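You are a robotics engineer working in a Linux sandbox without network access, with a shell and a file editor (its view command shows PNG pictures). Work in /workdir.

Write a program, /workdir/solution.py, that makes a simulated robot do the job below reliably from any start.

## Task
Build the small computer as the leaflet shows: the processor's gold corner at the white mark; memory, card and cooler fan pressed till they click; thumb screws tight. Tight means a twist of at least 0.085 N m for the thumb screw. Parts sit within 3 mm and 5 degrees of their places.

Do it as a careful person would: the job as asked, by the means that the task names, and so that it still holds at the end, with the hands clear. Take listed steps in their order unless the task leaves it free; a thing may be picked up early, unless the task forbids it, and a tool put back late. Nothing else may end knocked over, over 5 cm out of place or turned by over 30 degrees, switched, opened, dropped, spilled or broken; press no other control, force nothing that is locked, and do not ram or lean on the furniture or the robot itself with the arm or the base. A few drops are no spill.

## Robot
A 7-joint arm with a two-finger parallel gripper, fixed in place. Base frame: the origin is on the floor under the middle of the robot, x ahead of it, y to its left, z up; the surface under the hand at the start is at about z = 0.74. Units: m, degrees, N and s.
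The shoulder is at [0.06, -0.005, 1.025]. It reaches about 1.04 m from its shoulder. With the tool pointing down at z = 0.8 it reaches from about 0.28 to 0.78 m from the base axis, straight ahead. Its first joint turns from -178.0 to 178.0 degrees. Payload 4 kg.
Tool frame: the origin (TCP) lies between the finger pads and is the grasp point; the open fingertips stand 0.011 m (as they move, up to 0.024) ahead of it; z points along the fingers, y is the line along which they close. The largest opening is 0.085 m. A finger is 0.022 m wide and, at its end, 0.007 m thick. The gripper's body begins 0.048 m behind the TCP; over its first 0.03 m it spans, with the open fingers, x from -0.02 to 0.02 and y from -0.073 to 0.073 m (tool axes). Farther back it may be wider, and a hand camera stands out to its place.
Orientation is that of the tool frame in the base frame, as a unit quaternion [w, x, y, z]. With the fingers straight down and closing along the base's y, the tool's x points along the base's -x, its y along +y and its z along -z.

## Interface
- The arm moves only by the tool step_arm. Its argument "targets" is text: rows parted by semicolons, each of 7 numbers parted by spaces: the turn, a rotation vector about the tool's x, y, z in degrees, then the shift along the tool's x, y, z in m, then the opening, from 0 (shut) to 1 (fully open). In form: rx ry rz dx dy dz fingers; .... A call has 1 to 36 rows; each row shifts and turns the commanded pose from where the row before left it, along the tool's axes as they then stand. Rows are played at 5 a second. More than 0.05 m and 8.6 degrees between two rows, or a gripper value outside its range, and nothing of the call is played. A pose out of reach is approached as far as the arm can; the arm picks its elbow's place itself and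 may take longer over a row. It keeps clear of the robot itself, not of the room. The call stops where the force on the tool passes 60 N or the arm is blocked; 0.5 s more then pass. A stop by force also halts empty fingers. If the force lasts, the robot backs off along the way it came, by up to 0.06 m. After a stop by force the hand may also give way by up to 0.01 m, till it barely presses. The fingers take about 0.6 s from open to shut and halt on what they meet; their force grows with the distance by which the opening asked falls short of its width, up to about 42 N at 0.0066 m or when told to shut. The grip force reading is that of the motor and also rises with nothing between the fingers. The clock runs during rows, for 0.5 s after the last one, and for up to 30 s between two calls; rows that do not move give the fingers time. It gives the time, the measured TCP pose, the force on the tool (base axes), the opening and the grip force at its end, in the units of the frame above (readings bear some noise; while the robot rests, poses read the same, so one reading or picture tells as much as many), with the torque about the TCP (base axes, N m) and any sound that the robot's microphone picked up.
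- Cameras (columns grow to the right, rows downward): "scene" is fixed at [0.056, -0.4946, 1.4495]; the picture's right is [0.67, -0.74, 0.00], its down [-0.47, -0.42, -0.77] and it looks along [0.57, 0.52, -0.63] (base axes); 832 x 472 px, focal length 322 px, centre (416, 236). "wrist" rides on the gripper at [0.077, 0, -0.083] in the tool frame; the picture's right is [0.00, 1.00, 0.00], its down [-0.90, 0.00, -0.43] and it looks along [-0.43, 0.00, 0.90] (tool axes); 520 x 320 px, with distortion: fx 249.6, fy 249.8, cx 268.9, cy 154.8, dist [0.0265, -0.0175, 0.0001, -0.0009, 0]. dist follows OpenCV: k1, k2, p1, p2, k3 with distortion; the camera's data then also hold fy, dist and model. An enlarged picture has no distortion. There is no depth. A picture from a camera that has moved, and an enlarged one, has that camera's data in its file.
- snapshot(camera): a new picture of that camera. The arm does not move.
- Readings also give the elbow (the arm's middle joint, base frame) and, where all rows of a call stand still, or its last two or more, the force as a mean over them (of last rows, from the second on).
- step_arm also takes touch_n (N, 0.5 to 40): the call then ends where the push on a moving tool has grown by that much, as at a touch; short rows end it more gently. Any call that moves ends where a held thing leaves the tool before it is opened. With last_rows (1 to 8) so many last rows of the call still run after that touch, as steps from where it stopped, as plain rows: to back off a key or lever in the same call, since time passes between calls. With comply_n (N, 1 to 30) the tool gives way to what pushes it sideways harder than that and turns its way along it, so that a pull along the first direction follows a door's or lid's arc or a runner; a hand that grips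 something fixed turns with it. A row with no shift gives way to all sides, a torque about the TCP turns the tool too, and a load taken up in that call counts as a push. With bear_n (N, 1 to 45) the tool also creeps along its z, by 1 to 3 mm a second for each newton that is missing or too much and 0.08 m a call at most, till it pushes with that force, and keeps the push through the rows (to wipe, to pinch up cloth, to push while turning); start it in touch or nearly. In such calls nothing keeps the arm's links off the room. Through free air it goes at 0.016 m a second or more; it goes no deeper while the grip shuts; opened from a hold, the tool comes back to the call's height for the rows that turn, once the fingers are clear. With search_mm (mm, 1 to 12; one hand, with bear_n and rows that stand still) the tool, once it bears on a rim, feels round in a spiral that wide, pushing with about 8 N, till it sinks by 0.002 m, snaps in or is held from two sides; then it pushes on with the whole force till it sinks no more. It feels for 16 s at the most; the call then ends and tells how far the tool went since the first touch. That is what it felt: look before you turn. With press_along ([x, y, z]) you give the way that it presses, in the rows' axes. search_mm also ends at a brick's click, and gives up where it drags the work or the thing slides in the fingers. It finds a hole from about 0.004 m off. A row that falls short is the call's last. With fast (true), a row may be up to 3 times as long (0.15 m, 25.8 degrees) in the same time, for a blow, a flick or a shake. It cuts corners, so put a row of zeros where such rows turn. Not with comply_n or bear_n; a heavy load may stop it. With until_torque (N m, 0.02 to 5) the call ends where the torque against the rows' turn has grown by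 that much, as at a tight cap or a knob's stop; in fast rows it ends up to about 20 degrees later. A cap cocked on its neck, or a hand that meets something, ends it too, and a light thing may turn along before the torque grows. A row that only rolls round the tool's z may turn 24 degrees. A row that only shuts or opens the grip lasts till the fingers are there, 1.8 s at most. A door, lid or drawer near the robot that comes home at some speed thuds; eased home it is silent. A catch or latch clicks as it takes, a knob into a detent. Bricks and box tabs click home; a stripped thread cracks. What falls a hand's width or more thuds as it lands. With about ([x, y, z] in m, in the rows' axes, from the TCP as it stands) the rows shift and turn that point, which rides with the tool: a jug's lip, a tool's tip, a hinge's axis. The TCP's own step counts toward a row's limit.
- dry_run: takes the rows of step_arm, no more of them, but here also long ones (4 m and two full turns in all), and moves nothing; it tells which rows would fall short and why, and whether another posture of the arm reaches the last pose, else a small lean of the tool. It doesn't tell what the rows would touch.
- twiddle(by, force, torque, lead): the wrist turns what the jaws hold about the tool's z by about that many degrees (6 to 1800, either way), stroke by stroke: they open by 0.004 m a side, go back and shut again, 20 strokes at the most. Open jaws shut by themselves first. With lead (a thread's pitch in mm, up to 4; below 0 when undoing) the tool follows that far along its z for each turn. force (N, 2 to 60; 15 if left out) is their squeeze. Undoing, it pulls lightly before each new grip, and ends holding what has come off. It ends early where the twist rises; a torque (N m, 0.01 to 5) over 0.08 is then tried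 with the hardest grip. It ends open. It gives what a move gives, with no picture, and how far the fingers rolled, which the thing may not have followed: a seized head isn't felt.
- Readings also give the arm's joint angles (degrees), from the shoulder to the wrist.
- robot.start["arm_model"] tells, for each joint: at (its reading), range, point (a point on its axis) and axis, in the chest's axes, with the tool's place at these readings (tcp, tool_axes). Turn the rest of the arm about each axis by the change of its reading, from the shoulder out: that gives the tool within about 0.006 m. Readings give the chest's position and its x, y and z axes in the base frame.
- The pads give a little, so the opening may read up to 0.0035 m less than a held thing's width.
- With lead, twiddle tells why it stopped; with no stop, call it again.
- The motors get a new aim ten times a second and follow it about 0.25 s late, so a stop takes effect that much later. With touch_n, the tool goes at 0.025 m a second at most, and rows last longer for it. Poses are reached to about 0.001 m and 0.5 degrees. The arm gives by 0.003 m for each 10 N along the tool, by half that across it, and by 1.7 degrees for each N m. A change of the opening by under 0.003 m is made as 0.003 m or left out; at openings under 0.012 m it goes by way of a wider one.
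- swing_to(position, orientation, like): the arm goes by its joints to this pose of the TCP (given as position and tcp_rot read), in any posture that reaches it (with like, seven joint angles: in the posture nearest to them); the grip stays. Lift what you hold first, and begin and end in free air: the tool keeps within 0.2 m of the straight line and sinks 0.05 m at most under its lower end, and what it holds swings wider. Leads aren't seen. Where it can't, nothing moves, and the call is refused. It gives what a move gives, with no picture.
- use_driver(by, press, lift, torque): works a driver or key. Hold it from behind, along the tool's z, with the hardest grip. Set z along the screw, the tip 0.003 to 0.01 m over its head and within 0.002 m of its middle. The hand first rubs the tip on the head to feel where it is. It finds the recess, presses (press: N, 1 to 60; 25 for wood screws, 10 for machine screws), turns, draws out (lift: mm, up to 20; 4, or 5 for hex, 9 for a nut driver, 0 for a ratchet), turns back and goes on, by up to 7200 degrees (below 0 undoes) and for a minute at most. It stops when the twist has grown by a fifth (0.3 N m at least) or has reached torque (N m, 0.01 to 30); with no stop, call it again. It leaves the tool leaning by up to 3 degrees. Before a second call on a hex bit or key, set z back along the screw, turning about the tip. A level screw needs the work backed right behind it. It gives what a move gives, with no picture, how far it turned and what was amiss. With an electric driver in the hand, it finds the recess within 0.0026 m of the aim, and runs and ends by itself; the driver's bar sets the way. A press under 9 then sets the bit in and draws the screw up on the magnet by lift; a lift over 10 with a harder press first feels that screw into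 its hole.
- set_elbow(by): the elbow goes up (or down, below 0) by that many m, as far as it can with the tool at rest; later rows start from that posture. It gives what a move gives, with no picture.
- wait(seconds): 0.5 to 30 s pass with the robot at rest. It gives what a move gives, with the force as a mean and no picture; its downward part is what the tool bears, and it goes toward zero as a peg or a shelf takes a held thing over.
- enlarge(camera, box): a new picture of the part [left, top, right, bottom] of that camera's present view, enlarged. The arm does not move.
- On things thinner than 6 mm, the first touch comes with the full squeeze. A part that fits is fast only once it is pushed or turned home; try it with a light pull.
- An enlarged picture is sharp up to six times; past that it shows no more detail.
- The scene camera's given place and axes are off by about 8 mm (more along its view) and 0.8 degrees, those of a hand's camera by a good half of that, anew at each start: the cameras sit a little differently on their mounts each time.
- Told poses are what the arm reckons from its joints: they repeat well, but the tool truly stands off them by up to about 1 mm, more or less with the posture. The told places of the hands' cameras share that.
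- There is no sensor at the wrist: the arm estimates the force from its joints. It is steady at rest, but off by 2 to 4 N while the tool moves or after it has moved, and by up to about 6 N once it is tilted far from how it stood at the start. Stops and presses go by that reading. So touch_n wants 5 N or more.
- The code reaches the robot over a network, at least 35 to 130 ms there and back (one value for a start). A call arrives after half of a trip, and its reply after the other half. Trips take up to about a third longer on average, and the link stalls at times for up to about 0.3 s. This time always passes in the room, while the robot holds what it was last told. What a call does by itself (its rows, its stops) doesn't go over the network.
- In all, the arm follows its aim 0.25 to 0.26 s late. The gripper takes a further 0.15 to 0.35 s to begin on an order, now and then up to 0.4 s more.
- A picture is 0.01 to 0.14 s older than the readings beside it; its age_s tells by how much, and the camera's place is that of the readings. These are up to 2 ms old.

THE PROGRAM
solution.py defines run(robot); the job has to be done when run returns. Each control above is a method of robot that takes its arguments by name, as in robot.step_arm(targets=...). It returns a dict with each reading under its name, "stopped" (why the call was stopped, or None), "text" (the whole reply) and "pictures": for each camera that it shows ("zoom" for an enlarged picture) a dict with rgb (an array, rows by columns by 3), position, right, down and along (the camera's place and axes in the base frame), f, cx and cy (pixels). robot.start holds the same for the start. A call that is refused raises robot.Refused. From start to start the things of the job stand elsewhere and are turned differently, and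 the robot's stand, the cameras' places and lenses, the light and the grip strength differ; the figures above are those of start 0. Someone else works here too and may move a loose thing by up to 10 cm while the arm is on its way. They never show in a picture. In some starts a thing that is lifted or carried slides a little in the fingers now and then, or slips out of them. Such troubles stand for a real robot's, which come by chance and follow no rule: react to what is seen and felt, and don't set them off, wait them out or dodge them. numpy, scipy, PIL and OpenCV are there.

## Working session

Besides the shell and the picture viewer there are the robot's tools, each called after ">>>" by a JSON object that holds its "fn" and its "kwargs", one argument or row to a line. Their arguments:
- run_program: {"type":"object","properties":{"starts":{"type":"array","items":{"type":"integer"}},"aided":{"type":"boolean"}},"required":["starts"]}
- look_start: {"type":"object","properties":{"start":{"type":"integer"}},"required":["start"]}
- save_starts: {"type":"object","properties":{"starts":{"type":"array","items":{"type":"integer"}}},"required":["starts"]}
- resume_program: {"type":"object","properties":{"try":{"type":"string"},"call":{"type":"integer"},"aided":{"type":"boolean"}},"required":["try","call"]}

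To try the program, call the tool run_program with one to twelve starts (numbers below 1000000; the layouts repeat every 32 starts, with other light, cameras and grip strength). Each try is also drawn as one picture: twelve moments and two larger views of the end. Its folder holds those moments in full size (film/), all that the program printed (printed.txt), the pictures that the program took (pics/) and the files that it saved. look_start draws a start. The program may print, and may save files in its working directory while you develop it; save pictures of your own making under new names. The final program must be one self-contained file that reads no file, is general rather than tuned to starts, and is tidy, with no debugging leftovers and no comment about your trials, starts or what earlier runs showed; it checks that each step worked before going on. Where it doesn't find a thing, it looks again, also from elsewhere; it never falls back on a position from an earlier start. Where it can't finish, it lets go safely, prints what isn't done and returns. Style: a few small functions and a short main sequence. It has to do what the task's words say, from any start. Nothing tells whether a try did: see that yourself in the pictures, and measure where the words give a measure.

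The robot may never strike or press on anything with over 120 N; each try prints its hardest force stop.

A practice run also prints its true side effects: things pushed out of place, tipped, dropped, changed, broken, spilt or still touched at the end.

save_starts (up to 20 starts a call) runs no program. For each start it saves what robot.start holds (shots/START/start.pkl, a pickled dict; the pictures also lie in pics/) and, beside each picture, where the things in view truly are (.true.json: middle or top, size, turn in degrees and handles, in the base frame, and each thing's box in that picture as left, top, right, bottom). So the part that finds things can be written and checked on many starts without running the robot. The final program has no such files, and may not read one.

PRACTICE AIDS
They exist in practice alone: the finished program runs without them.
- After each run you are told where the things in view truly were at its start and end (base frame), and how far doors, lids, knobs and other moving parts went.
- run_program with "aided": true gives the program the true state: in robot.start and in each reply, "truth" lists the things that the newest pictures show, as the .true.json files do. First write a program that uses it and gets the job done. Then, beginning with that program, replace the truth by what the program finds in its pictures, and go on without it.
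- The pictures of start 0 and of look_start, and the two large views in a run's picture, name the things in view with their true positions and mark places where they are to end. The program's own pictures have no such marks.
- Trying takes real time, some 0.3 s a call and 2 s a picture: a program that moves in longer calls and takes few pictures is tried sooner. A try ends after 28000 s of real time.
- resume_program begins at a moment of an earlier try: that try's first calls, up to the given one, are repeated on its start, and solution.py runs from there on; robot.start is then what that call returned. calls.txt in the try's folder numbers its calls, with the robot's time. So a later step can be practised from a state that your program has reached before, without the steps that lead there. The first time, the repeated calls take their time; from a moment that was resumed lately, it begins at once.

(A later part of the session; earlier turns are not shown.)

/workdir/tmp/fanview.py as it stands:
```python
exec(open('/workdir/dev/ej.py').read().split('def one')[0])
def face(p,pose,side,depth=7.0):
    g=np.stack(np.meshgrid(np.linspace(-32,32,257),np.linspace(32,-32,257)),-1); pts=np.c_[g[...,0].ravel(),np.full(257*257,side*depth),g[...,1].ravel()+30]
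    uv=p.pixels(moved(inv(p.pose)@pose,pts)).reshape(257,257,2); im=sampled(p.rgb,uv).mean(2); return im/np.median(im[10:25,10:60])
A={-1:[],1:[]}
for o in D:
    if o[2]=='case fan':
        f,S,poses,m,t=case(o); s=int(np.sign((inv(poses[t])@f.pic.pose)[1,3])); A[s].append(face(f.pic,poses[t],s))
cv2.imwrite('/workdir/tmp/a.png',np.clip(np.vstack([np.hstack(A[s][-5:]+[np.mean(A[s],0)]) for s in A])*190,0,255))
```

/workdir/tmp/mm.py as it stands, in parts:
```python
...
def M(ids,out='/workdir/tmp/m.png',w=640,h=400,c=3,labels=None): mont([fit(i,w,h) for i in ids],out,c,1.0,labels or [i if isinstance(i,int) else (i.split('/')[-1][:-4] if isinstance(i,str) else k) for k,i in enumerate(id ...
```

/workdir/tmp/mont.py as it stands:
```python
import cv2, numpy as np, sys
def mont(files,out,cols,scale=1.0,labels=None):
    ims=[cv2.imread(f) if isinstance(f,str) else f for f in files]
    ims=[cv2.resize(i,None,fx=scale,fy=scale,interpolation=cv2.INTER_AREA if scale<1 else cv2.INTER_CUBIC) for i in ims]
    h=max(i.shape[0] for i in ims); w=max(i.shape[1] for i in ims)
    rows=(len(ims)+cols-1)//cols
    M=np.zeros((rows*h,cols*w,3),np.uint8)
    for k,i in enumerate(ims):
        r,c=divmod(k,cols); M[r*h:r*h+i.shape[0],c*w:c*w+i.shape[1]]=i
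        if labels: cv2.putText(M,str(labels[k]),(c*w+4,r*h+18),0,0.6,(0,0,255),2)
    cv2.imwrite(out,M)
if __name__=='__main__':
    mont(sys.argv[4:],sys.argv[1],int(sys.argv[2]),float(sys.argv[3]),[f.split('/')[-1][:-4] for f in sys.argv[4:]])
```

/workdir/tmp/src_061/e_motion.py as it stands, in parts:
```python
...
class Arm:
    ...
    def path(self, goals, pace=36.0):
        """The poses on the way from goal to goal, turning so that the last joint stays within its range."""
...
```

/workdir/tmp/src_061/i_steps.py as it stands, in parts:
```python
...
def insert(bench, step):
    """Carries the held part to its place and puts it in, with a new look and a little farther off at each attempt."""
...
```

View /workdir/runs/061_start269/film.png

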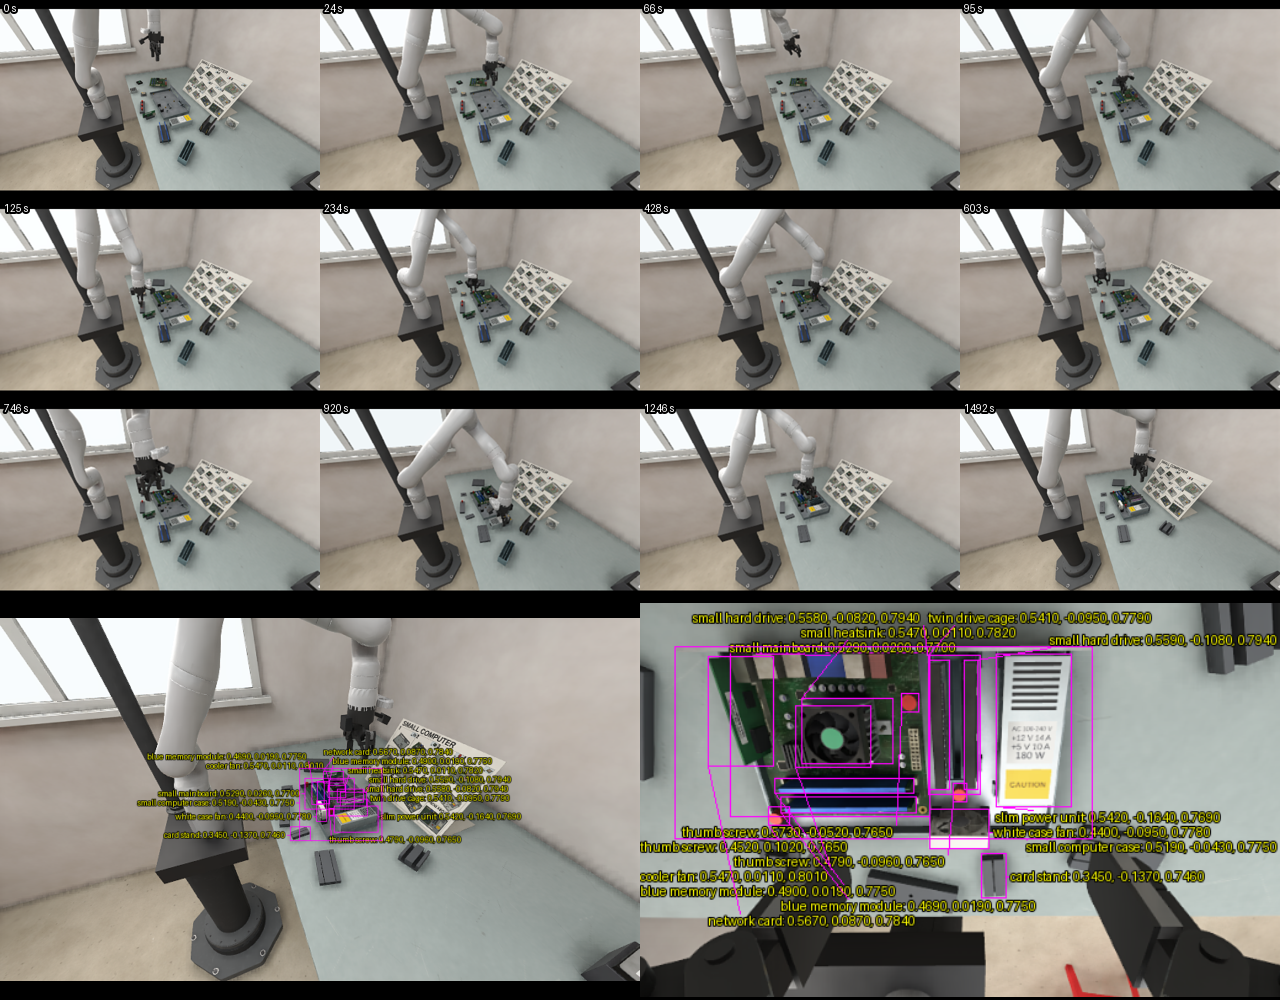

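```bash
cd /workdir && cat tmp/mm.py; ls runs/061_start269/pics | grep png | tail -55 | tr '\n' ' '; sed -n 1,458p src/i_steps.py
```

```text
import sys; sys.path.insert(0,'/workdir/tmp')
from mont import *
def fit(im,w,h):
    if isinstance(im,int): im=cv2.imread(f'/workdir/tmp/v{im:02d}.png')
    if isinstance(im,str): im=cv2.imread(im)
    s=min(w/im.shape[1],h/im.shape[0]); return cv2.resize(im,None,fx=s,fy=s,interpolation=cv2.INTER_AREA if s<1 else cv2.INTER_CUBIC)
def M(ids,out='/workdir/tmp/m.png',w=640,h=400,c=3,labels=None): mont([fit(i,w,h) for i in ids],out,c,1.0,labels or [i if isinstance(i,int) else (i.split('/')[-1][:-4] if isinstance(i,str) else k) for k,i in enumerate(ids)])
412_zoom.png 421_zoom.png 422_zoom.png 423_zoom.png 424_zoom.png 426_zoom.png 428_zoom.png 437_zoom.png 438_zoom.png 439_zoom.png 440_zoom.png 466_zoom.png 467_zoom.png 469_zoom.png 470_zoom.png 472_zoom.png 474_zoom.png 481_zoom.png 489_zoom.png 491_zoom.png 493_zoom.png 495_zoom.png 499_zoom.png 501_zoom.png 503_zoom.png 505_zoom.png 507_zoom.png 519_zoom.png 520_zoom.png 521_zoom.png 522_zoom.png 532_zoom.png 533_zoom.png 534_zoom.png 535_zoom.png 537_zoom.png 539_zoom.png 546_zoom.png 547_zoom.png 548_zoom.png 549_zoom.png 557_zoom.png 558_zoom.png 559_zoom.png 560_zoom.png 562_zoom.png 564_zoom.png 572_zoom.png 573_zoom.png 574_zoom.png 575_zoom.png 583_zoom.png 584_zoom.png 585_zoom.png 586_zoom.png # ---------------------------------------------------------------- picking and placing

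TIGHT_TORQUE, LAST_TORQUE = 0.12, 0.16


def headroom(tool, solids, pose):
    """How far the tool has to rise for its fingers to be over a part."""
    return extent(solids, pose)[1, 2] - extent(pads(0), tool)[0, 2]


def backed(tool, length):
    """The tool, drawn up by this length so that its pads slide past what is between them."""
    way = [0, 0, 1] - tool[2, 1] * tool[:3, 1]
    return frame(*length * way / norm(way)) @ tool


def approach(bench, lot, seat, plan):
    """Hovers over a part and measures it from there."""
    arm, solids, pose = bench.arm, lot.kind.solids, lot.pose @ seat
    tool = pose @ plan.hold @ frame(z=-RUN_IN)
    tool = backed(tool, max(headroom(tool, solids, pose) + 5, 0))
    arm.opening = plan.opening + 20
    bench.travel(raised(tool, max(20, TABLE_Z + 105 - tool[2, 3])), rest=4)
    picture = arm.look(corners(solids, pose), 12)
    picture.blockers += bench.things(but=lot)
    shift, turn = 1.5 if lot.loose else 3, 2 * (lot.name != "thumb screw" or abs(pose[2, 2]) < 0.99)
    seen, match = fit([picture], solids, pose, [shift, shift, 0.3, 0, 0, turn], [(lot.solids(but=seat), lot.pose)])
    if match < (0.2 if lot.loose else 0.35) or lot.is_shifted(picture, seen):
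        raise Trouble("it is not where it was")
    arm.opening = min(plan.opening, plan.width + 3.6) if plan.depth < 5 else plan.opening
    arm.move(raised(seen @ inv(pose) @ tool, 10))
    return seen, seen @ inv(pose) @ tool


def take(bench, lot, seat, plan):
    """Closes the fingers on a part. For a shallow hold they feel for the depth; that and a rough one are squeezed gently."""
    arm, shallow, hold = bench.arm, plan.depth < 5, plan.hold
    pose, above = approach(bench, lot, seat, plan)
    tool = pose @ hold
    arm.go(above, backed(tool @ frame(z=4 - RUN_IN), 4), backed(tool, 4) if shallow else tool @ frame(z=-4), pace=5.0, touch_n=8)
    if arm.stopped:
        raise Trouble("the fingers met something")
    if shallow:
        arm.align(backed(tool, 4))
        arm.shift((tool - backed(tool, 12))[:3, 3], 0.8, touch_n=5)
    if not shallow or arm.tool[2, 3] < tool[2, 3] - 3:
        arm.align(tool)
        hold = hold @ frame(*offsets(inv(tool) @ arm.tool) * [1, 0, 1, 0, 1, 0])
    note("felt", offsets(inv(tool) @ arm.tool))  #D
    arm.grip(max(plan.width - plan.slack - 2.2, 0) if shallow or plan.slack else 0)
    if not -3 - plan.slack < arm.width - plan.width < 2 or arm.width < 0.3 or arm.squeeze < 3:
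        raise Trouble("the fingers did not close on it")
    if lot.bare and is_off_centre(bench, lot, pose):
        raise Trouble("it is not where it was")
    lot.give_up(seat)
    bench.load, bench.gripped, bench.held, bench.doubtful = lot.kind.solids, inv(hold), inv(hold), lot.loose
    stand, upright = slot_of(bench, lot.name, pose)
    if stand and lot.loose:
        arm.move(upright @ arm.tool, pace=5.0)
    if not stands_in_hole(bench, plan.step):
        lift(bench, plan.slack)


def is_off_centre(bench, lot, pose):
    """Whether the part between the fingers has been moved since it was measured in this pose."""
    solids = lot.kind.solids
    picture = bench.arm.look(corners(solids, pose), 20)
    picture.blockers += bench.things(but=lot)
    seen, _ = fit([picture], solids, pose, [3, 3, 0.5, 0.5, 0.5, 2])
    return strict_match([picture], solids, seen) < 0.45


def stands_in_hole(bench, step):
    """Whether the held part is a screw that is in its hole already, where its thread may have caught."""
    error = (bench.arm.tool @ bench.held - bench.goal(step))[:3, 3]
    return step.fastening == "screw" and norm(error[:2]) < 3 and error[2] < step.entry + 3


def lift(bench, slack):
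    arm, width = bench.arm, bench.arm.width
    arm.shift([0, 0, 25], 4.0, touch_n=20)
    if arm.stopped or arm.width < width - 2.5 - slack:
        set_down(bench, 28)
        raise Trouble("it does not come up as it should")


def drag(bench, lot, seat):
    """Draws a part to a freer spot with the shut fingertips pressed on it."""
    arm = bench.arm
    bench.lost = lot.give_up(seat)
    tool, shift = plan_drag(bench, lot, seat)
    arm.opening = 0
    bench.travel(raised(tool, 20), rest=4)
    arm.shift([0, 0, -50], 2.5, touch_n=7)
    arm.shift([0, 0, -6], 2.0)
    arm.shift(shift, 5.0, touch_n=15)
    bench.lost = frame(*shift) @ bench.lost
    arm.shift([0, 0, 40], 8.0)


def slide_stand(bench, lot, shift):
    """Shifts a stand, with all that is in it, along the table."""
    arm, back = bench.arm, frame(z=-110)
    arm.opening = FULL_OPENING
    bench.travel(pinch_of(lot) @ back, rest=4)
    refit_lots(bench, [arm.look(corners(lot.solids(), lot.pose), 12)], lot.pose[:3, 3])
    arm.align(pinch_of(lot) @ frame(z=-RUN_IN))
    arm.move(pinch_of(lot), pace=5.0, touch_n=8)
    arm.grip(0)
    if abs(arm.width - np.ptp(extent(lot.stand)[:, 1])) > 4:
        raise Trouble("the fingers did not close on its stand")
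    start = arm.tool
    arm.shift(shift, 5.0, touch_n=15)
    lot.pose = frame(*(arm.tool - start)[:2, 3]) @ lot.pose
    arm.grip(FULL_OPENING)
    arm.move(arm.tool @ back, pace=8.0)


def make_room(bench, lot, seat):
    """Moves a part that cannot be taken where it is: by itself, or with the stand that it sticks in."""
    stand, _ = slot_of(bench, lot.name, lot.pose @ seat)
    if stand is None:
        return drag(bench, lot, seat)
    around = [solid for thing in bench.things(but=stand) if thing[1] is not lot.pose for solid in placed(*thing)]
    shift = best_shift(bench, stand.solids(), stand.pose, pinch_of(stand), FULL_OPENING, around)
    stand.origin = stand.pose if stand.origin is None else stand.origin
    slide_stand(bench, stand, shift)
    if lot.loose:
        bench.lost = frame(*shift) @ lot.give_up(seat)


def closeups(arm, solids, pose, margin):
    """A picture of a part as a whole, and one of each of its ends."""
    whole = arm.look(corners(solids, pose), margin)
    points = moved(pose, outline(whole, solids, pose).points)
    if not len(points):
        return [whole]
    rows = whole.pixels(moved(inv(whole.pose), points))[:, 1]
    ends = np.sort(rows)[[len(rows) // 12, -1 - len(rows) // 12]]
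    return [whole, *(arm.look(points[abs(rows - end) <= 0.25 * np.ptp(ends)], margin) for end in ends)]


def measure_held(bench):
    """Corrects the pose of the part in the hand. Only a clear gain counts as a slide or a turn in the fingers."""
    arm, solids, around = bench.arm, bench.load, bench.things()[:-1]
    pictures = closeups(arm, solids, arm.tool @ bench.held, 45)
    pose = arm.tool @ bench.gripped
    pivot = frame(*moved(arm.tool, [0, 0, fingertip(arm.width) - 6]), rz=yaw_of(arm.tool @ frame(rz=90)) + 90)
    best, match = fit(pictures, solids, pose, [1.2, 0.6, 0, 0, 0, 0.3], around, pivot)
    guesses = [(raised(pose, -3), [1.2, 0.6, 5, 0, 0, 0.3], 0.1), (raised(arm.tool @ bench.held, -2), [3, 0.6, 5, 0, 5, 0.3], 0.17)]
    if bench.doubtful:
        guesses = [(pose, [2, 0.6, 0, 0, 4, 1], 0.04), *guesses, (arm.tool @ bench.held, [6, 0.6, 6, 1, 12, 2], 0.12)]
    for guess, spread, gain in guesses:
        other, better = fit(pictures, solids, guess, spread, around, pivot)
        if better > match + gain and np.abs(offsets(inv(best) @ other)).max() > 1.5:
            best, match = other, better
    note("held", offsets(inv(pivot) @ best @ inv(pose) @ pivot), match)  #D
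    if match < 0.2:
        raise Trouble("it does not sit in the hand as it should")
    bench.held = inv(arm.tool) @ best


def measure_host(bench, step, part):
    """Corrects the pose of the step's host by a picture, in which the part is passed over; gives the height that it shows."""
    lot = step.host if isinstance(step.host, Lot) else None
    solids, pose = (lot.solids(), lot.pose) if lot else (bench.assembly(), bench.case)
    picture = bench.arm.look(corners([box(-90, 90, -90, 90, 0, 1, GREY)], frame(*bench.goal(step)[:3, 3], rz=yaw_of(pose))))
    picture.blockers += [(KINDS[step.name].solids, part)] + (bench.things(but=lot) if lot else [])
    seen, match = refit([picture], solids, raised(pose, 0.5))
    if len(outline(picture, solids, seen).points) < (40 if lot else 150):
        return 0.0
    if match < 0.35:
        raise Trouble("its place is not where it was")
    level = raised(seen, pose[2, 3] - seen[2, 3])
    if lot:
        lot.pose = level
    else:
        bench.case = level
    for index, (name, solids, place) in enumerate(bench.built):
        if name == step.host == "cage":
            cage, match = fit([picture], solids, seen @ place, [1, 1, 0, 0, 0, 0.5])
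            bench.built[index] = name, solids, inv(seen) @ cage if match > 0.5 else place
    return seen[2, 3] - pose[2, 3]


def height_over(bench, step):
    """How far the held part's middle is over its place."""
    return moved(bench.arm.tool @ bench.held - bench.goal(step), middle_of(bench.load))[2]


def has_entered(bench, step, unloaded):
    """Whether the lowered part is in its place. One that has to click is pressed first, and has to give way where it is snug."""
    arm, height = bench.arm, height_over(bench, step)
    if step.fastening == "click" and height < step.seated + step.snug:
        arm.press(50, unloaded, bench.held[:3, 3], bench.goal(step)[:3, 3])
        note("then", offsets(inv(bench.goal(step)) @ arm.tool @ bench.held))  #D
    if height_over(bench, step) > min(step.seated, height - step.snug + 2):
        return arm.clicked
    return not step.fastening or arm.clicked or arm.is_caught()


def lower(bench, step, feel_round):
    """Lowers the held part by feel; tells whether it went into its place."""
    arm = bench.arm
    arm.clicked, unloaded = False, arm.force
    arm.shift([0, 0, -height_over(bench, step) - 2.5], 1.2, rest=2, touch_n=7)
    note("depth", offsets(inv(bench.goal(step)) @ arm.tool @ bench.held))  #D
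    entered = has_entered(bench, step, unloaded)
    if entered or not feel_round:
        return entered
    arm.play([STILL] * 4, bear_n=10, search_mm=3, press_along=(-arm.tool[2, :3]).tolist())
    arm.shift(0.5 * (arm.force - unloaded) * (not arm.stopped), 3.0, rest=2)
    note("searched", offsets(inv(bench.goal(step)) @ arm.tool @ bench.held))  #D
    if isinstance(step.host, Lot):
        measure_held(bench)
    return has_entered(bench, step, unloaded)


def insert(bench, step):
    """Carries the held part to its place and puts it in, with a new look and a little farther off at each attempt."""
    arm, plain_attempts = bench.arm, 5 if isinstance(step.host, Lot) else 0
    bench.travel(raised(bench.goal(step) @ inv(bench.held), step.entry + 20), rest=4)
    for attempt in range(-plain_attempts, 7):
        measure_held(bench)
        measure_host(bench, step, arm.tool @ bench.held)
        count = attempt + plain_attempts if attempt < 0 else max(attempt - 1, 0)
        nudge = moved(frame(rz=137.5 * count), [0.5 * np.sqrt(count), 0, step.entry + 3])
        arm.align(frame(*nudge) @ bench.goal(step) @ inv(bench.held))
        if lower(bench, step, attempt >= 0):
            return
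        arm.shift([0, 0, 8], 4.0)
        arm.move(raised(bench.goal(step) @ inv(bench.held), step.entry + 20), pace=5.0, rest=4)
        bench.doubtful |= attempt > 0
    raise Trouble("it does not go into its place")


def release(bench, spare):
    """Opens the fingers a little and draws clear of the part, which counts as lost till it is noted somewhere."""
    arm, solids = bench.arm, bench.load
    bench.lost, bench.load = arm.tool @ bench.held, []
    arm.grip(max(arm.width + spare + 0.5, 13))
    tool = arm.tool @ frame(z=-RUN_IN)
    arm.go(tool, raised(tool, max(headroom(tool, solids, bench.lost) + 6, 0)), pace=5.0, rest=1)


def set_down(bench, depth):
    """Lowers the held part, by this depth at most, till it rests on something, and lets go of it."""
    arm = bench.arm
    depth = min(depth, extent(CAMERAS + gripper(arm.width), arm.tool)[0, 2] - TABLE_Z)
    arm.shift([0, 0, -depth], 2.5, touch_n=7)
    release(bench, 8.0)


def put_down(bench, step):
    """Sets the held part down, to look at it and take it again from there."""
    if on_table(step):
        bench.travel(raised(bench.goal(step) @ inv(bench.held), 20), rest=4)
        set_down(bench, 45)
    else:
        insert(bench, step)
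        release(bench, 8.0)


def tighten(bench, step):
    """Turns a thumb screw till it is tight, and then a little more. Between the turns the hand is set back on its head."""
    arm, travel = bench.arm, height_over(bench, step)
    home = np.r_[(arm.tool @ bench.held)[:2, 3], (bench.goal(step) @ inv(bench.gripped))[2, 3]]
    for _ in range(8):
        with suppress(Slipped):
            arm.call("twiddle", by=600, force=15, torque=TIGHT_TORQUE, lead=1.0)
        if "torque asked" in str(arm.stopped):
            arm.call("twiddle", by=90, force=15, torque=LAST_TORQUE, lead=1.0)
            return True
        travel = max(travel - 1.4, 0)
        arm.grip(21)
        arm.align(raised(hand_pose(home, heading_of(arm.tool)), travel))
    return False


def press_from_above(bench, step):
    """Presses on the top of a part with the shut fingertips till it clicks."""
    arm, pose = bench.arm, bench.goal(step)
    spot = moved(pose, [0, 0, extent(KINDS[step.name].solids)[1, 2]])
    heading = min((heading_of(arm.tool) + turn for turn in (90, -90)), key=lambda h: abs(wrapped(h - bearing(spot))))
    top = hand_pose(spot, heading) @ frame(z=-fingertip(0))
    arm.opening = 0
    arm.move(raised(top, 30))
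    for _ in range(2):
        arm.align(raised(top, 8))
        unloaded = arm.force
        arm.shift([0, 0, -12], 1.2, rest=2, touch_n=6)
        note("top", offsets(inv(top) @ arm.tool))  #D
        arm.press(54, unloaded, [0, 0, fingertip(0)], spot)
        note("top", offsets(inv(top) @ arm.tool), arm.clicked)  #D
        arm.shift([0, 0, 25], 5.0)
        if arm.clicked:
            return
    raise Trouble("it does not click")


def straighten(bench, step, opening):
    """Closes the fingertips once more on a part that a press from above may have left leaning in its slot."""
    arm, tool = bench.arm, bench.goal(step) @ inv(bench.gripped)
    tool = backed(tool, headroom(tool, KINDS[step.name].solids, bench.goal(step)) - 8)
    arm.opening = opening
    arm.move(raised(tool @ frame(z=-RUN_IN), 15))
    arm.go(tool @ frame(z=-RUN_IN), tool, pace=5.0, touch_n=8)
    if not arm.stopped:
        arm.align(tool)
        arm.grip(0)
    arm.grip(opening)
    arm.move(tool @ frame(z=-RUN_IN), pace=5.0, rest=1)


def check(bench, step):
    """Looks whether a part sits in its place, and notes it as built."""
    arm, solids = bench.arm, KINDS[step.name].solids
    arm.opening = FULL_OPENING
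    arm.go(raised(arm.tool, 45), rest=4)
    height = 0.0
    with suppress(Trouble):
        height = measure_host(bench, step, bench.goal(step))
    goal, case = raised(bench.goal(step), height), raised(bench.case, height)
    pictures, around = closeups(arm, solids, goal, 30), [(bench.assembly(), case)]
    pose, match = fit(pictures, solids, goal, [1.5, 1.5, 0, 0, 0, 1], around)
    askew, better = fit(pictures, solids, raised(goal, 3), [4, 4, 6, 4, 4, 3], around)
    note("result", offsets(inv(goal) @ pose), match, "askew", offsets(inv(goal) @ askew), better)  #D
    unseated = step.entry < 20 and better > match + 0.3 and norm((askew - goal)[:3, 3]) > 3
    if not step.fastening and (unseated or strict_match(pictures, solids, pose, around) < 0.25):
        raise Trouble("it does not sit in its place")
    bench.built.append((step.name, solids, inv(case) @ pose))
    bench.lost = None


def build_in(bench, step):
    """Puts the held part in its place, fastens it and checks it."""
    arm = bench.arm
    if not stands_in_hole(bench, step):
        insert(bench, step)
    tight = step.fastening != "screw" or tighten(bench, step)
    release(bench, 0.0 if step.fastening == "screw" else 4.0)
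    if not tight:
        raise Trouble("it does not get tight")
    if step.fastening == "click" and not arm.clicked:
        opening = arm.opening
        press_from_above(bench, step)
        with suppress(Trouble):
            straighten(bench, step, opening)
    check(bench, step)


def let_go(bench):
    """Leaves the hand empty and clear of things; a part in it is set down as it hangs, if possible on a free spot."""
    arm = bench.arm
    if bench.load:
        low, high = extent(bench.load, arm.tool @ bench.held)
        middle = np.r_[(low + high)[:2] / 2, low[2] - 50]
        for spot in free_spots(bench, norm(high - low) / 2, middle, 1):
            arm.go(*bench.route(frame(*spot, rz=bearing(spot) - bearing(middle)) @ frame(*-middle) @ arm.tool))
        set_down(bench, 200)
    else:
        arm.grip(max(arm.width + 5, 13))
        arm.shift(-RUN_IN * arm.tool[:3, 2], 5.0)
    arm.shift([0, 0, 30], 8.0)


def is_home(bench, step, pose):
    """Whether a part that was found in this pose needs nothing more."""
    solids, goal = KINDS[step.name].solids, bench.goal(step)
    gaps = [norm(corners(solids, pose @ turn) - corners(solids, goal), axis=1).max() for turn in turns_of(step.name)]
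    return not step.fastening and min(gaps) < step.seated - 1.5


def move_part(bench, step, moves):
    """Moves the step's part once: into its place, or where it can be held better. Tells whether it is in its place."""
    lot = locate(bench, step.name)
    seat = min(lot.seats, key=lambda seat: norm((lot.pose @ seat)[:3, 3] - SHOULDER))
    if lot.loose and is_home(bench, step, lot.pose @ seat):
        bench.built.append((step.name, lot.kind.solids, inv(bench.case) @ lot.give_up(seat)))
        return True
    plan = plan_move(bench, step, lot, seat, moves)
    if plan.step is None:
        make_room(bench, lot, seat)
        return False
    try:
        take(bench, lot, seat, plan)
    except Trouble:
        bench.failed_holds.append(lot.pose @ seat @ plan.hold)
        if not bench.load and bench.lost is None:
            if lot.loose or lot.missed:
                bench.lost = lot.give_up(seat)
            lot.missed = not lot.missed
        raise
    if isinstance(plan.step.host, Lot):
        put_down(bench, plan.step)
        return False
    try:
        build_in(bench, plan.step)
    except Trouble as trouble:
        if bench.load and not isinstance(trouble, Slipped):
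            put_down(bench, plan_rest(bench, step, lot, seat, plan.hold))
        raise
    return True


def install(bench, step):
    """Works on a step till it is done, starting afresh after each trouble."""
    troubles, moves, clear = [], 0, True
    while len(troubles) < 10 and moves < 14:
        try:
            if not clear:
                let_go(bench)
                find_case_again(bench)
            if move_part(bench, step, moves):
                return
            moves, clear = moves + 1, True
        except Trouble as trouble:
            note("TROUBLE", repr(trouble), "call", _L["n"])  #D
            troubles.append(trouble)
            clear = False
            if bench.load and isinstance(trouble, Slipped):
                bench.lost, bench.load = bench.arm.tool @ bench.held, []
    with suppress(Trouble):
        let_go(bench)
    raise Trouble("no hold leads to its place" if clear else troubles[-1])


def prepare(robot):
    arm = Arm(robot)
    bench = Bench(arm, calibrate_camera(arm, find_case(arm)))
    survey(bench)
    return bench


def tidy_up(bench):
    """Puts back the stands that were shifted, and takes the hand clear."""
    for lot in bench.lots:
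        for _ in range(3):
            try:
                if lot.origin is not None and norm((lot.origin - lot.pose)[:3, 3]) > 20:
                    slide_stand(bench, lot, (lot.origin - lot.pose)[:3, 3])
            except Trouble:
                let_go(bench)
    bench.arm.shift([0, 0, 80], 20.0)


def run(robot):
    done = 0
    try:
        bench = prepare(robot)
        for step in STEPS:
            install(bench, step)
            done += 1
        tidy_up(bench)
    except Trouble as trouble:
        if done < len(STEPS):
            print("Stopped at the %s: %s." % (STEPS[done].name, trouble))
            print("Not done:", ", ".join(step.name for step in STEPS[done:]))
```

```bash
cd /workdir && python - <<'E'
import sys; sys.path.insert(0,'tmp')
from mm import *
d='/workdir/runs/061_start269/pics/'
M([d+'%d_zoom.png'%i for i in (472,474,481,489,491,499,501,505,507,519,532,533)],w=420,h=260,c=4)
E
cat tmp/fanview.py | head -40
```

```text
cat: tmp/fanview.py: No such file or directory
```

View /workdir/tmp/m.png

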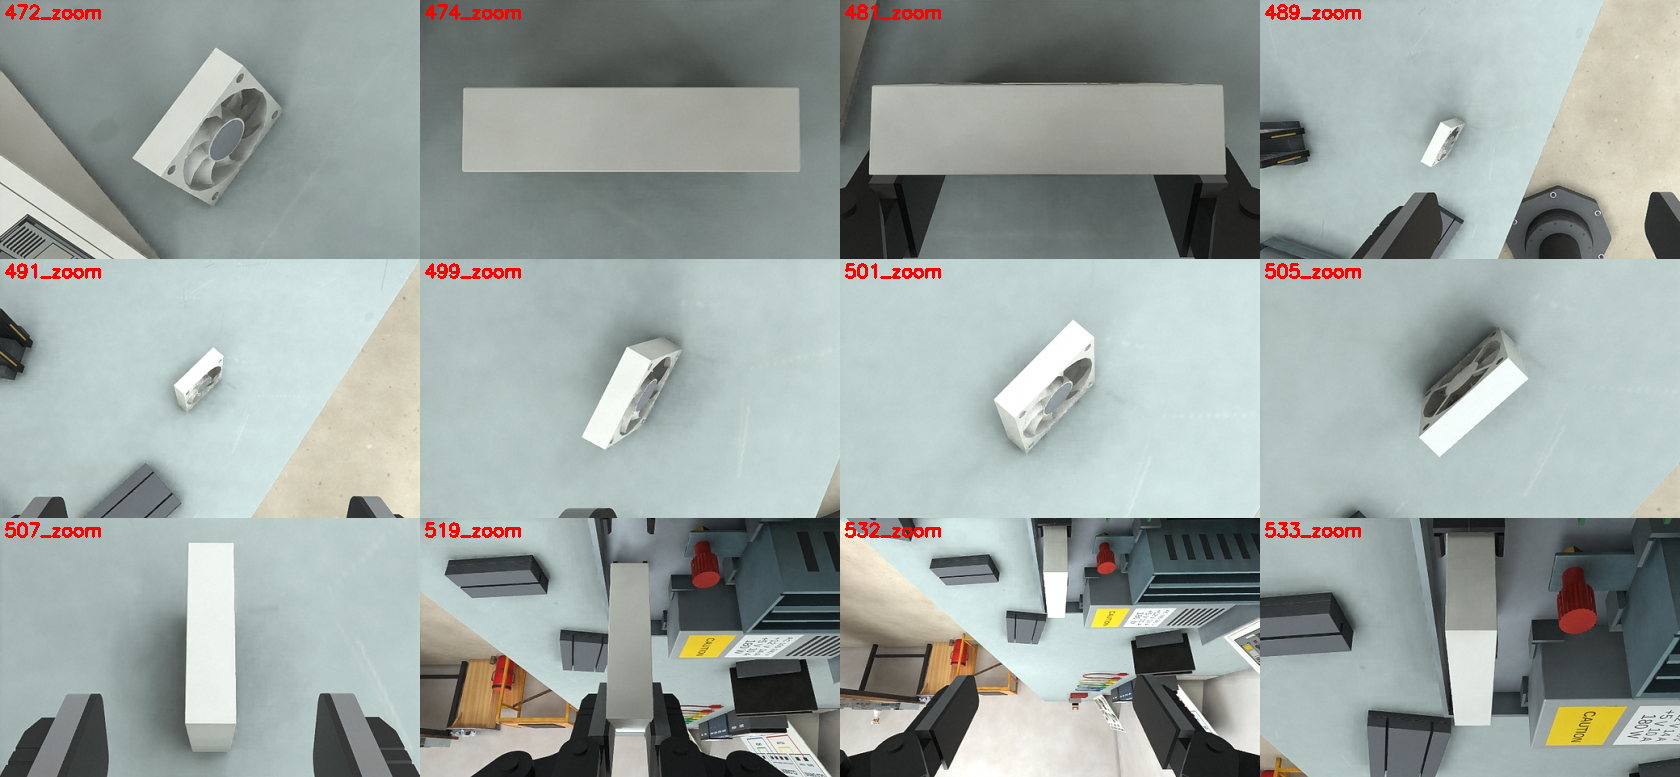

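```bash
cd /workdir && cat src/g_lost.py
```

```text
# ---------------------------------------------------------------- finding a part that fell

Aspects = namedtuple("Aspects", "directions spots normals shades area points across length")
HUES = np.array([[1 / 3, 1 / 3, 1 / 3], [1, -1, 0], [0.5, 0.5, -1]], np.float32).T
QUARTER_TURNS = np.array([frame(0, 0, 0, *turn) for turn in Rotation.create_group("O").as_rotvec(degrees=True)])
SAMPLES, UNKNOWN_SHADE = 120, 8.0


def palette_of(name):
    return np.unique([solid.colour for solid in KINDS[name].solids], axis=0)


@lru_cache(None)
def aspects_of(name):
    """How a part looks from many directions: spots on its faces and points on its edges, about its middle."""
    solids = placed(KINDS[name].solids, frame(*-middle_of(KINDS[name].solids)))
    picks, aspects = np.arange(SAMPLES) * 0.618034 % 1, []
    for k, height in enumerate(np.linspace(-0.995, 0.995, 200)):
        camera = frame(rz=137.508 * k) @ frame(ry=np.degrees(np.arccos(height))) @ frame(rz=23) @ frame(z=400, rx=180)
        view = plain_view(camera, norm(corners(solids), axis=1).max())
        seen = view.pixels(corners(solids, inv(camera)))
        rays = view.rays(pixel_grid(seen.min(0), seen.max(0), 50))
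        depth, colour, normal = trace([(solids, frame())], camera, rays)
        hits, line = np.flatnonzero(depth < np.inf), outline(view, solids, frame(), spacing=5)
        apart = np.sort(np.unique(np.round(line.points @ camera[:3, :2] / 2), axis=0, return_index=True)[1])
        some, few = (indices[(picks * len(indices)).astype(int)] for indices in (hits, apart))
        shades = norm(colour[some, None] / shading(normal[some, None]) - palette_of(name), axis=2).argmin(1)
        aspects.append((-camera[:3, 2], moved(camera, rays[some] * depth[some, None]).T, normal[some].T, shades,
                        len(hits) * np.ptp(seen, axis=0).prod(), line.points[few].T, camera[:3, :2] @ line.across[few].T, len(apart)))
    aspects = Aspects(*(np.array(field, np.float32) for field in zip(*aspects)))
    return aspects._replace(area=aspects.area / aspects.area.max(), length=aspects.length / aspects.length.max())


def shade_of(rgb):
    """Brightness and two measures of hue, in a scale where a change of light is a shift."""
    return np.log(np.asarray(rgb, np.float32) + 20) @ HUES


def likelihood(seen, usual, spread):
    return 1 / spread.prod(-1) / (1 + (((seen - usual) / spread) ** 2).sum(-1) / 5) ** 4


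def leeway(shade):
    return [0.22, 0.025, 0.025] + [0, 0.12, 0.12] * norm(shade[..., 1:], axis=-1, keepdims=True)


def explained(seen, colour, clear):
    """How well each pixel goes with the others that should show the same known surface."""
    usual, spread, surfaces = shade_of(colour), np.zeros(seen.shape), colour.round() @ [1, 500, 250000]
    for surface in np.unique(surfaces):
        these = surfaces == surface
        shade = usual[these][0]
        misses = seen[these & clear] - shade
        misses = np.r_[misses[norm(misses / leeway(shade), axis=1) < 3], np.outer([-1, 0, 1] * 10, leeway(shade))]
        usual[these] += np.median(misses, 0)
        spread[these] = 1.5 * np.median(abs(misses - np.median(misses, 0)), 0) + [0.03, 0.01, 0.01]
    return np.max([likelihood(seen, np.roll(usual, shift, (0, 1)), np.roll(spread, shift, (0, 1)))
                   for shift in product((-1, 0, 1), repeat=2)], 0)


class Clues:
    """The edges in a picture, and where it shows one of a part's colours rather than the things known to be there."""

    def __init__(self, picture, name, things):
        self.picture, self.aspects = picture, aspects_of(name)
        columns, rows = np.array(picture.rgb.shape[1::-1]) // 2
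        rays = picture.rays(np.stack(np.meshgrid(range(columns), range(rows)), -1).reshape(-1, 2) * 2 + 0.5)
        depth, colour, _ = (np.reshape(field, (rows, columns, -1)) for field in trace(things, picture.pose, rays))
        hidden = trace(picture.blockers, picture.pose, rays)[0].reshape(rows, columns) <= depth[..., 0]
        clear = cv2.dilate(hidden.astype(np.uint8), None, iterations=2, borderValue=1) == 0
        self.depth = np.where(clear, cv2.dilate(depth, None) + 4, 0)
        rgb = picture.rgb[:2 * rows, :2 * columns]
        seen = shade_of(cv2.resize(rgb, (columns, rows), interpolation=cv2.INTER_AREA))
        seen -= np.median((seen - shade_of(colour))[clear], 0)
        known = explained(seen, colour, clear) + UNKNOWN_SHADE
        self.gains = np.array([np.clip(np.log(likelihood(seen, shade, leeway(shade)) / known) / 2, -1, 1) * clear
                               for colour in palette_of(name) for shade in shade_of([0.55 * colour, colour])], np.float32)
        self.edges = edge_field(np.log(cv2.GaussianBlur(rgb, (0, 0), 0.6) + 30))

    def blur(self, width):
        """Spreads the clues over so many mm."""
        pixels = max(width * self.picture.focal / 700, 0.4)
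        self.colours = np.array([cv2.GaussianBlur(gain, (0, 0), pixels) for gain in self.gains])
        self.field = cv2.GaussianBlur(self.edges, (0, 0), pixels) * np.sqrt(1 + pixels)

    def spots(self, views, points):
        """The rows and columns where points appear, and whether they are in sight."""
        points = views[:, :3, :3] @ points + views[:, :3, 3:]
        u, v = (np.clip((points[:, k] / points[:, 2] * self.picture.focal + self.picture.centre[k] + 0.5) / 2, 0, side - 1).astype(int)
                for k, side in enumerate(self.depth.shape[::-1]))
        return v, u, points[:, 2] < self.depth[v, u]

    def scores(self, poses, count, lenience):
        """How much better the picture is explained with the part's middle in each pose, by so many of its points."""
        views, aspects = (inv(self.picture.pose) @ poses).astype(np.float32), self.aspects
        k = (np.einsum("nji,nj->ni", views[:, :3, :3], -views[:, :3, 3]) @ aspects.directions.T).argmax(1)
        v, u, shows = self.spots(views, aspects.spots[k, :, :count])
        lit = (poses[:, 2:3, :3].astype(np.float32) @ aspects.normals[k, :, :count])[:, 0] > 0.6
        colours = (self.colours[2 * aspects.shades[k, :count].astype(int) + lit, v, u] + lenience) * shows
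        v, u, shows = self.spots(views, aspects.points[k, :, :count])
        x, y = np.moveaxis(views[:, :2, :3] @ aspects.across[k, :, :count], 1, 0)
        edges = (self.field[v, u, 0] * (x * x - y * y) + self.field[v, u, 1] * 2 * x * y) * shows
        return colours.mean(1) * aspects.area[k] + 2 * (1 - lenience) * edges.mean(1) * aspects.length[k]


class Ground:
    """The height of what a part may rest on, round a point. Into its own stand the part may also sink."""

    def __init__(self, things, stand, point, radius):
        self.low, side = point[:2] - radius, int(radius)
        rays = np.c_[pixel_grid([-radius / 1e6] * 2, [radius / 1e6] * 2, side) * [1, -1], np.ones(side ** 2)]
        firm = [([solid for solid in solids if all(solid is not other for other in stand)], pose) for solids, pose in things]
        under, over = (np.maximum(1e6 - trace(some, frame(*point[:2], 1e6, rx=180), rays)[0], TABLE_Z).reshape(side, side)
                       for some in (firm, things))
        self.under, self.over = cv2.erode(under, None), cv2.dilate(over, None, iterations=2)

    def settled(self, poses, points):
        """The poses, raised or lowered so that the points neither sink into the ground nor float over it."""
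        spots = poses[:, :3, :3] @ points.T + poses[:, :3, 3:]
        u, v = (np.clip((spots[:, k] - self.low[k]) / 2, 0, len(self.under) - 1).astype(int) for k in (0, 1))
        poses[:, 2, 3] += np.clip(0, (self.under[v, u] - spots[:, 2]).max(1) - 2, (self.over[v, u] - spots[:, 2]).max(1) + 2)
        return poses


def varied(poses, shifts, turns):
    poses = poses.copy()
    poses[:, :3, :3] = Rotation.from_rotvec(turns, degrees=True).as_matrix() @ poses[:, :3, :3]
    poses[:, :3, 3] += shifts
    return poses


def likely_poses(name, pictures, things, fellows, last, radius=170):
    """The poses round its last one, and off its fellows' middles, in which a part best explains the pictures."""
    solids, random = KINDS[name].solids, np.random.default_rng(0)
    middle, sides = frame(*middle_of(solids)), np.ptp(extent(solids), axis=0)
    size = np.sqrt(np.sort(sides)[1:].prod()) * 1.5
    strides = np.array([(sides + size) / 4, 75 * size / np.sqrt(sides @ sides - sides ** 2)])
    last, outside = last @ middle, corners(solids, inv(middle))
    clues = [Clues(picture, name, things) for picture in pictures]
    ground = Ground(things, KINDS[name].stand, last[:3, 3], radius + size)
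    feet = np.r_[aspects_of(name).spots[::3, :, 7], outside[np.unique((random.normal(size=(200, 3)) @ outside.T).argmax(1))]]

    def rate(poses, width):
        for clue in clues:
            clue.blur(width * size / 2)
        batches = [ground.settled(batch, feet) for batch in np.array_split(poses, 1 + len(poses) // 500)]
        scores = [np.mean([clue.scores(batch, 40 if width > 0.1 else SAMPLES, max(6 * width - 0.3, 0)) for clue in clues], 0)
                  for batch in batches]
        return np.concatenate(scores) - sum(norm(poses[:, :3, 3] - fellow, axis=1) < 8 for fellow in fellows)

    def climb(poses, widths, share):
        """Improves each pose by ever smaller random steps, going on with a share of them each time."""
        for width in np.geomspace(*widths, 20):
            tries = np.repeat(poses, 24, 0)
            steps = random.normal(size=(len(tries), 2, 3)) * random.choice([0, 0.5, 1.5], (len(tries), 2, 3)) * width * strides
            steps[::24] = 0
            tries = varied(tries, *np.einsum("nij,nkj->kni", tries[:, :3, :3], steps))
            scores = rate(tries, width).reshape(-1, 24)
            order = np.argsort(-scores.max(1))[:int(share * len(poses)) + 1]
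            poses, scores = tries[24 * order + scores.argmax(1)[order]], scores.max(1)[order]
        return distinct(name, poses[scores > scores[0] - 0.4]), scores[0]

    count = 50000
    anyhow = varied(QUARTER_TURNS[random.integers(24, size=count)], last[:3, 3] + random.uniform(-radius, radius, (count, 3)),
                    random.normal(size=(count, 3)) * random.choice([2, 25], (count, 1)))
    anyhow = varied(anyhow, 0, random.uniform(-180, 180, (count, 1)) * [0, 0, 1])
    alike = varied(np.tile(last, (count // 4, 1, 1)), *random.standard_t(3, (2, count // 4, 3)) * [[[10]], [[5]]])
    twins = [turn for turn in QUARTER_TURNS if np.allclose(extent(solids, turn @ inv(middle)), extent(solids, inv(middle)), 0.4)]
    seeds = [pose @ turn for poses, keep, width in ((anyhow, 350, 0.2), (alike, 50, 0.06))
             for pose in climb(poses[np.argsort(-rate(poses, width))[:keep]], (width, 0.025), 0.89)[0][:2] for turn in twins]
    poses, score = climb(np.array(seeds * 4), (0.06, 0.006), 1)
    return [pose @ inv(middle) for pose in poses[:10]], score


def turn_between(name, pose, other):
    """By how many degrees two poses of a part differ."""
    return min(norm(offsets(inv(other) @ pose @ turn)[3:]) for turn in turns_of(name))


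def distinct(name, poses):
    chosen = []
    for pose in poses:
        if all(turn_between(name, pose, other) > 20 or norm((pose - other)[:3, 3]) > 10 for other in chosen):
            chosen.append(pose)
    return chosen


def colour_gains(picture, solids, poses, things):
    """For each of a part's possible poses, the area that it explains better than the known things do, and all that it covers."""
    seen = np.concatenate([corners(solids, inv(picture.pose) @ pose) for pose in poses])
    low, high = picture.pixels(seen).min(0), picture.pixels(seen).max(0)
    pixels = pixel_grid(low - 20, high + 20, 160)
    pixels = pixels[picture.inside(pixels, 1)]
    pixels = pixels[trace(picture.blockers, picture.pose, picture.rays(pixels))[0] > seen[:, 2].min()]
    if len(pixels) < 500:
        return np.zeros((2, len(poses)))
    depth, behind, _ = trace(things, picture.pose, picture.rays(pixels))
    depths, colours, _ = map(np.array, zip(*(trace([(solids, pose)], picture.pose, picture.rays(pixels)) for pose in poses)))
    shades = shade_of(sampled(cv2.GaussianBlur(picture.rgb, (0, 0), 0.8), pixels[None])[0])
    usual = shade_of([behind, *np.where((depths < depth)[..., None], colours, behind)])
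    misses = (shades - usual - np.median(shades - usual, (0, 1))) / (2 * leeway(usual))
    hits = (1 / (1 + (misses ** 2).sum(2))).sum(1)
    return np.array([hits[1:] - hits[0], (depths < depth).sum(1)]) * (high - low + 40).prod() * (seen[:, 2].mean() / picture.focal / 160) ** 2


def best_pose(name, pictures, things, poses, last):
    """Of a part's possible poses, the one that close pictures bear out best, in doubt the one most like its last.

    Also gives the share of its edges, and that of its area, which speak for it.
    """
    solids = KINDS[name].solids
    middle, sides = frame(*middle_of(solids)), np.ptp(extent(solids), axis=0)
    spread = [2, 2, 2, *230 / np.sqrt(sides @ sides - sides ** 2)]
    poses, matches = zip(*(fit(pictures, solids, pose, spread, things, pose @ middle) for pose in poses))
    gains, areas = np.mean([colour_gains(picture, solids, poses, things) for picture in pictures], 0)
    _dbg.append((gains, areas, np.array(matches), poses))  #D
    merits = gains - [turn_between(name, pose, last) / 30 for pose in poses]
    best = np.argmax(np.where(np.array(matches) > max(matches) - 0.12, merits, -np.inf))
    again = fit(pictures, solids, poses[best], spread, things, poses[best] @ middle)
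    return *max(again, (poses[best], matches[best]), key=lambda result: result[1]), gains[best] / (areas[best] + 1)


def at_rest(name, pose):
    """The pose, made level if it nearly is, and brought to the table, the case's floor or the stand if it is nearly there."""
    if name == "thumb screw":
        pose = pose @ frame(rz=np.degrees(np.arctan2(-pose[2, 1], -pose[2, 0])))
    kind, axis = KINDS[name], pose[:3, abs(pose[2, :3]).argmax()]
    middle, tilt = extent(kind.solids, pose).mean(0), np.degrees(np.cross(axis, [0, 0, np.sign(axis[2])]))
    pose = frame(*middle, *tilt * (norm(tilt) < 2)) @ frame(*-middle) @ pose
    levels = np.array([TABLE_Z, FLOOR_Z, TABLE_Z + extent(kind.solids, kind.seats[0])[0, 2]])
    gap = min(levels - extent(kind.solids, pose)[0, 2], key=abs)
    return raised(pose, gap * (abs(gap) < 2))


def look_round(bench, point, radius):
    """Pictures of the space round a point from several sides, other ones each time."""
    arm, pictures = bench.arm, []
    here = frame(*point, rz=bearing(point) + np.random.uniform(-25, 25))
    arm.go(raised(arm.tool, np.clip(LOOK_Z - arm.tool[2, 3], 0, 60)), rest=0)
    arm.opening = FULL_OPENING
    for offset in ((0, -170, 0), (-130, 0, 0), (0, 170, 0), (110, 0, 0)):
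        spot = np.clip(moved(inv(bench.case) @ here, offset), [-420, -230, -8], [520, 100, -8])
        bench.travel(view_pose(moved(bench.case, spot), point), rest=3)
        pictures.append(arm.look(corners([box(-radius, radius, -radius, radius, -20, 20, GREY)], here), 0))
        pictures[-1].blockers.append((LEAFLET_SPACE, bench.leaflet))
    return pictures


def refit_lots(bench, pictures, spot):
    """Corrects the poses of the lots round a spot, which a falling part may have pushed."""
    for lot in bench.lots:
        if lot.pose is not None and lot.solids() and norm(lot.pose[:3, 3] - spot) < 160:
            pose, match = refit(pictures, lot.solids(), lot.pose, bench.things(but=lot)[:-1])
            if match > 0.5:
                lot.pose = raised(pose, TABLE_Z - pose[2, 3])


def find_lost(bench, name):
    """Looks for a part that is loose, where it last was and then all over the bench, and notes it as a lot."""
    solids = KINDS[name].solids
    middle, radius = middle_of(solids), norm(np.ptp(extent(solids), axis=0)) / 2
    fellows, last = [moved(pose, middle) for pose in bench.poses_of(name)], moved(bench.lost, middle)
    elsewhere = sorted(moved(bench.case, [(*spot, 17) for spot in SURVEY_SPOTS]), key=lambda spot: norm(spot - last))
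    for spot in [np.r_[last[:2], TABLE_Z + 25], *elsewhere]:
        wide = look_round(bench, spot, 140)
        refit_lots(bench, wide, spot)
        things = [*bench.things()[:-1], (TABLE_TOP, bench.case)]
        poses, score = likely_poses(name, wide, things, fellows, frame(*spot - last) @ bench.lost)
        note("   likely", len(poses), score)  #D
        if score > 0.25:
            close = look_round(bench, moved(poses[0], middle), radius + 15)
            poses += [bench.lost] * int(norm(moved(poses[0], middle) - last) < 20)
            pose, match, share = best_pose(name, close, things, poses, bench.lost)
            note("   share", share)  #D
            _dump(bench, name, wide, close, pose, match)  #D
            if match > 0.3 and match * share > 0.03:
                bench.lost, ground = None, frame(*pose[:2, 3], TABLE_Z)
                bench.lots.insert(0, Lot(name, ground, [inv(ground) @ at_rest(name, pose)]))
                return
    raise Trouble("it was not found")


def locate(bench, name):
    """The lot that holds the next part of this kind. One that is missing from the kit is looked for as a loose one."""
    if bench.lost is not None:
        find_lost(bench, name)
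    lot = next(lot for lot in bench.lots if lot.name == name and lot.seats)
    known = lot.pose
    for shift in ((0, 0), (60, -50), (-50, 50), (30, 80)):
        if lot.pose is None:
            survey(bench, shift)
        if lot.loose or lot.pose is not None and inspect(bench, lot):
            return lot
    lot.pose, bench.lost = known, (bench.case if known is None else known) @ lot.seats.pop()
    return locate(bench, name)
```

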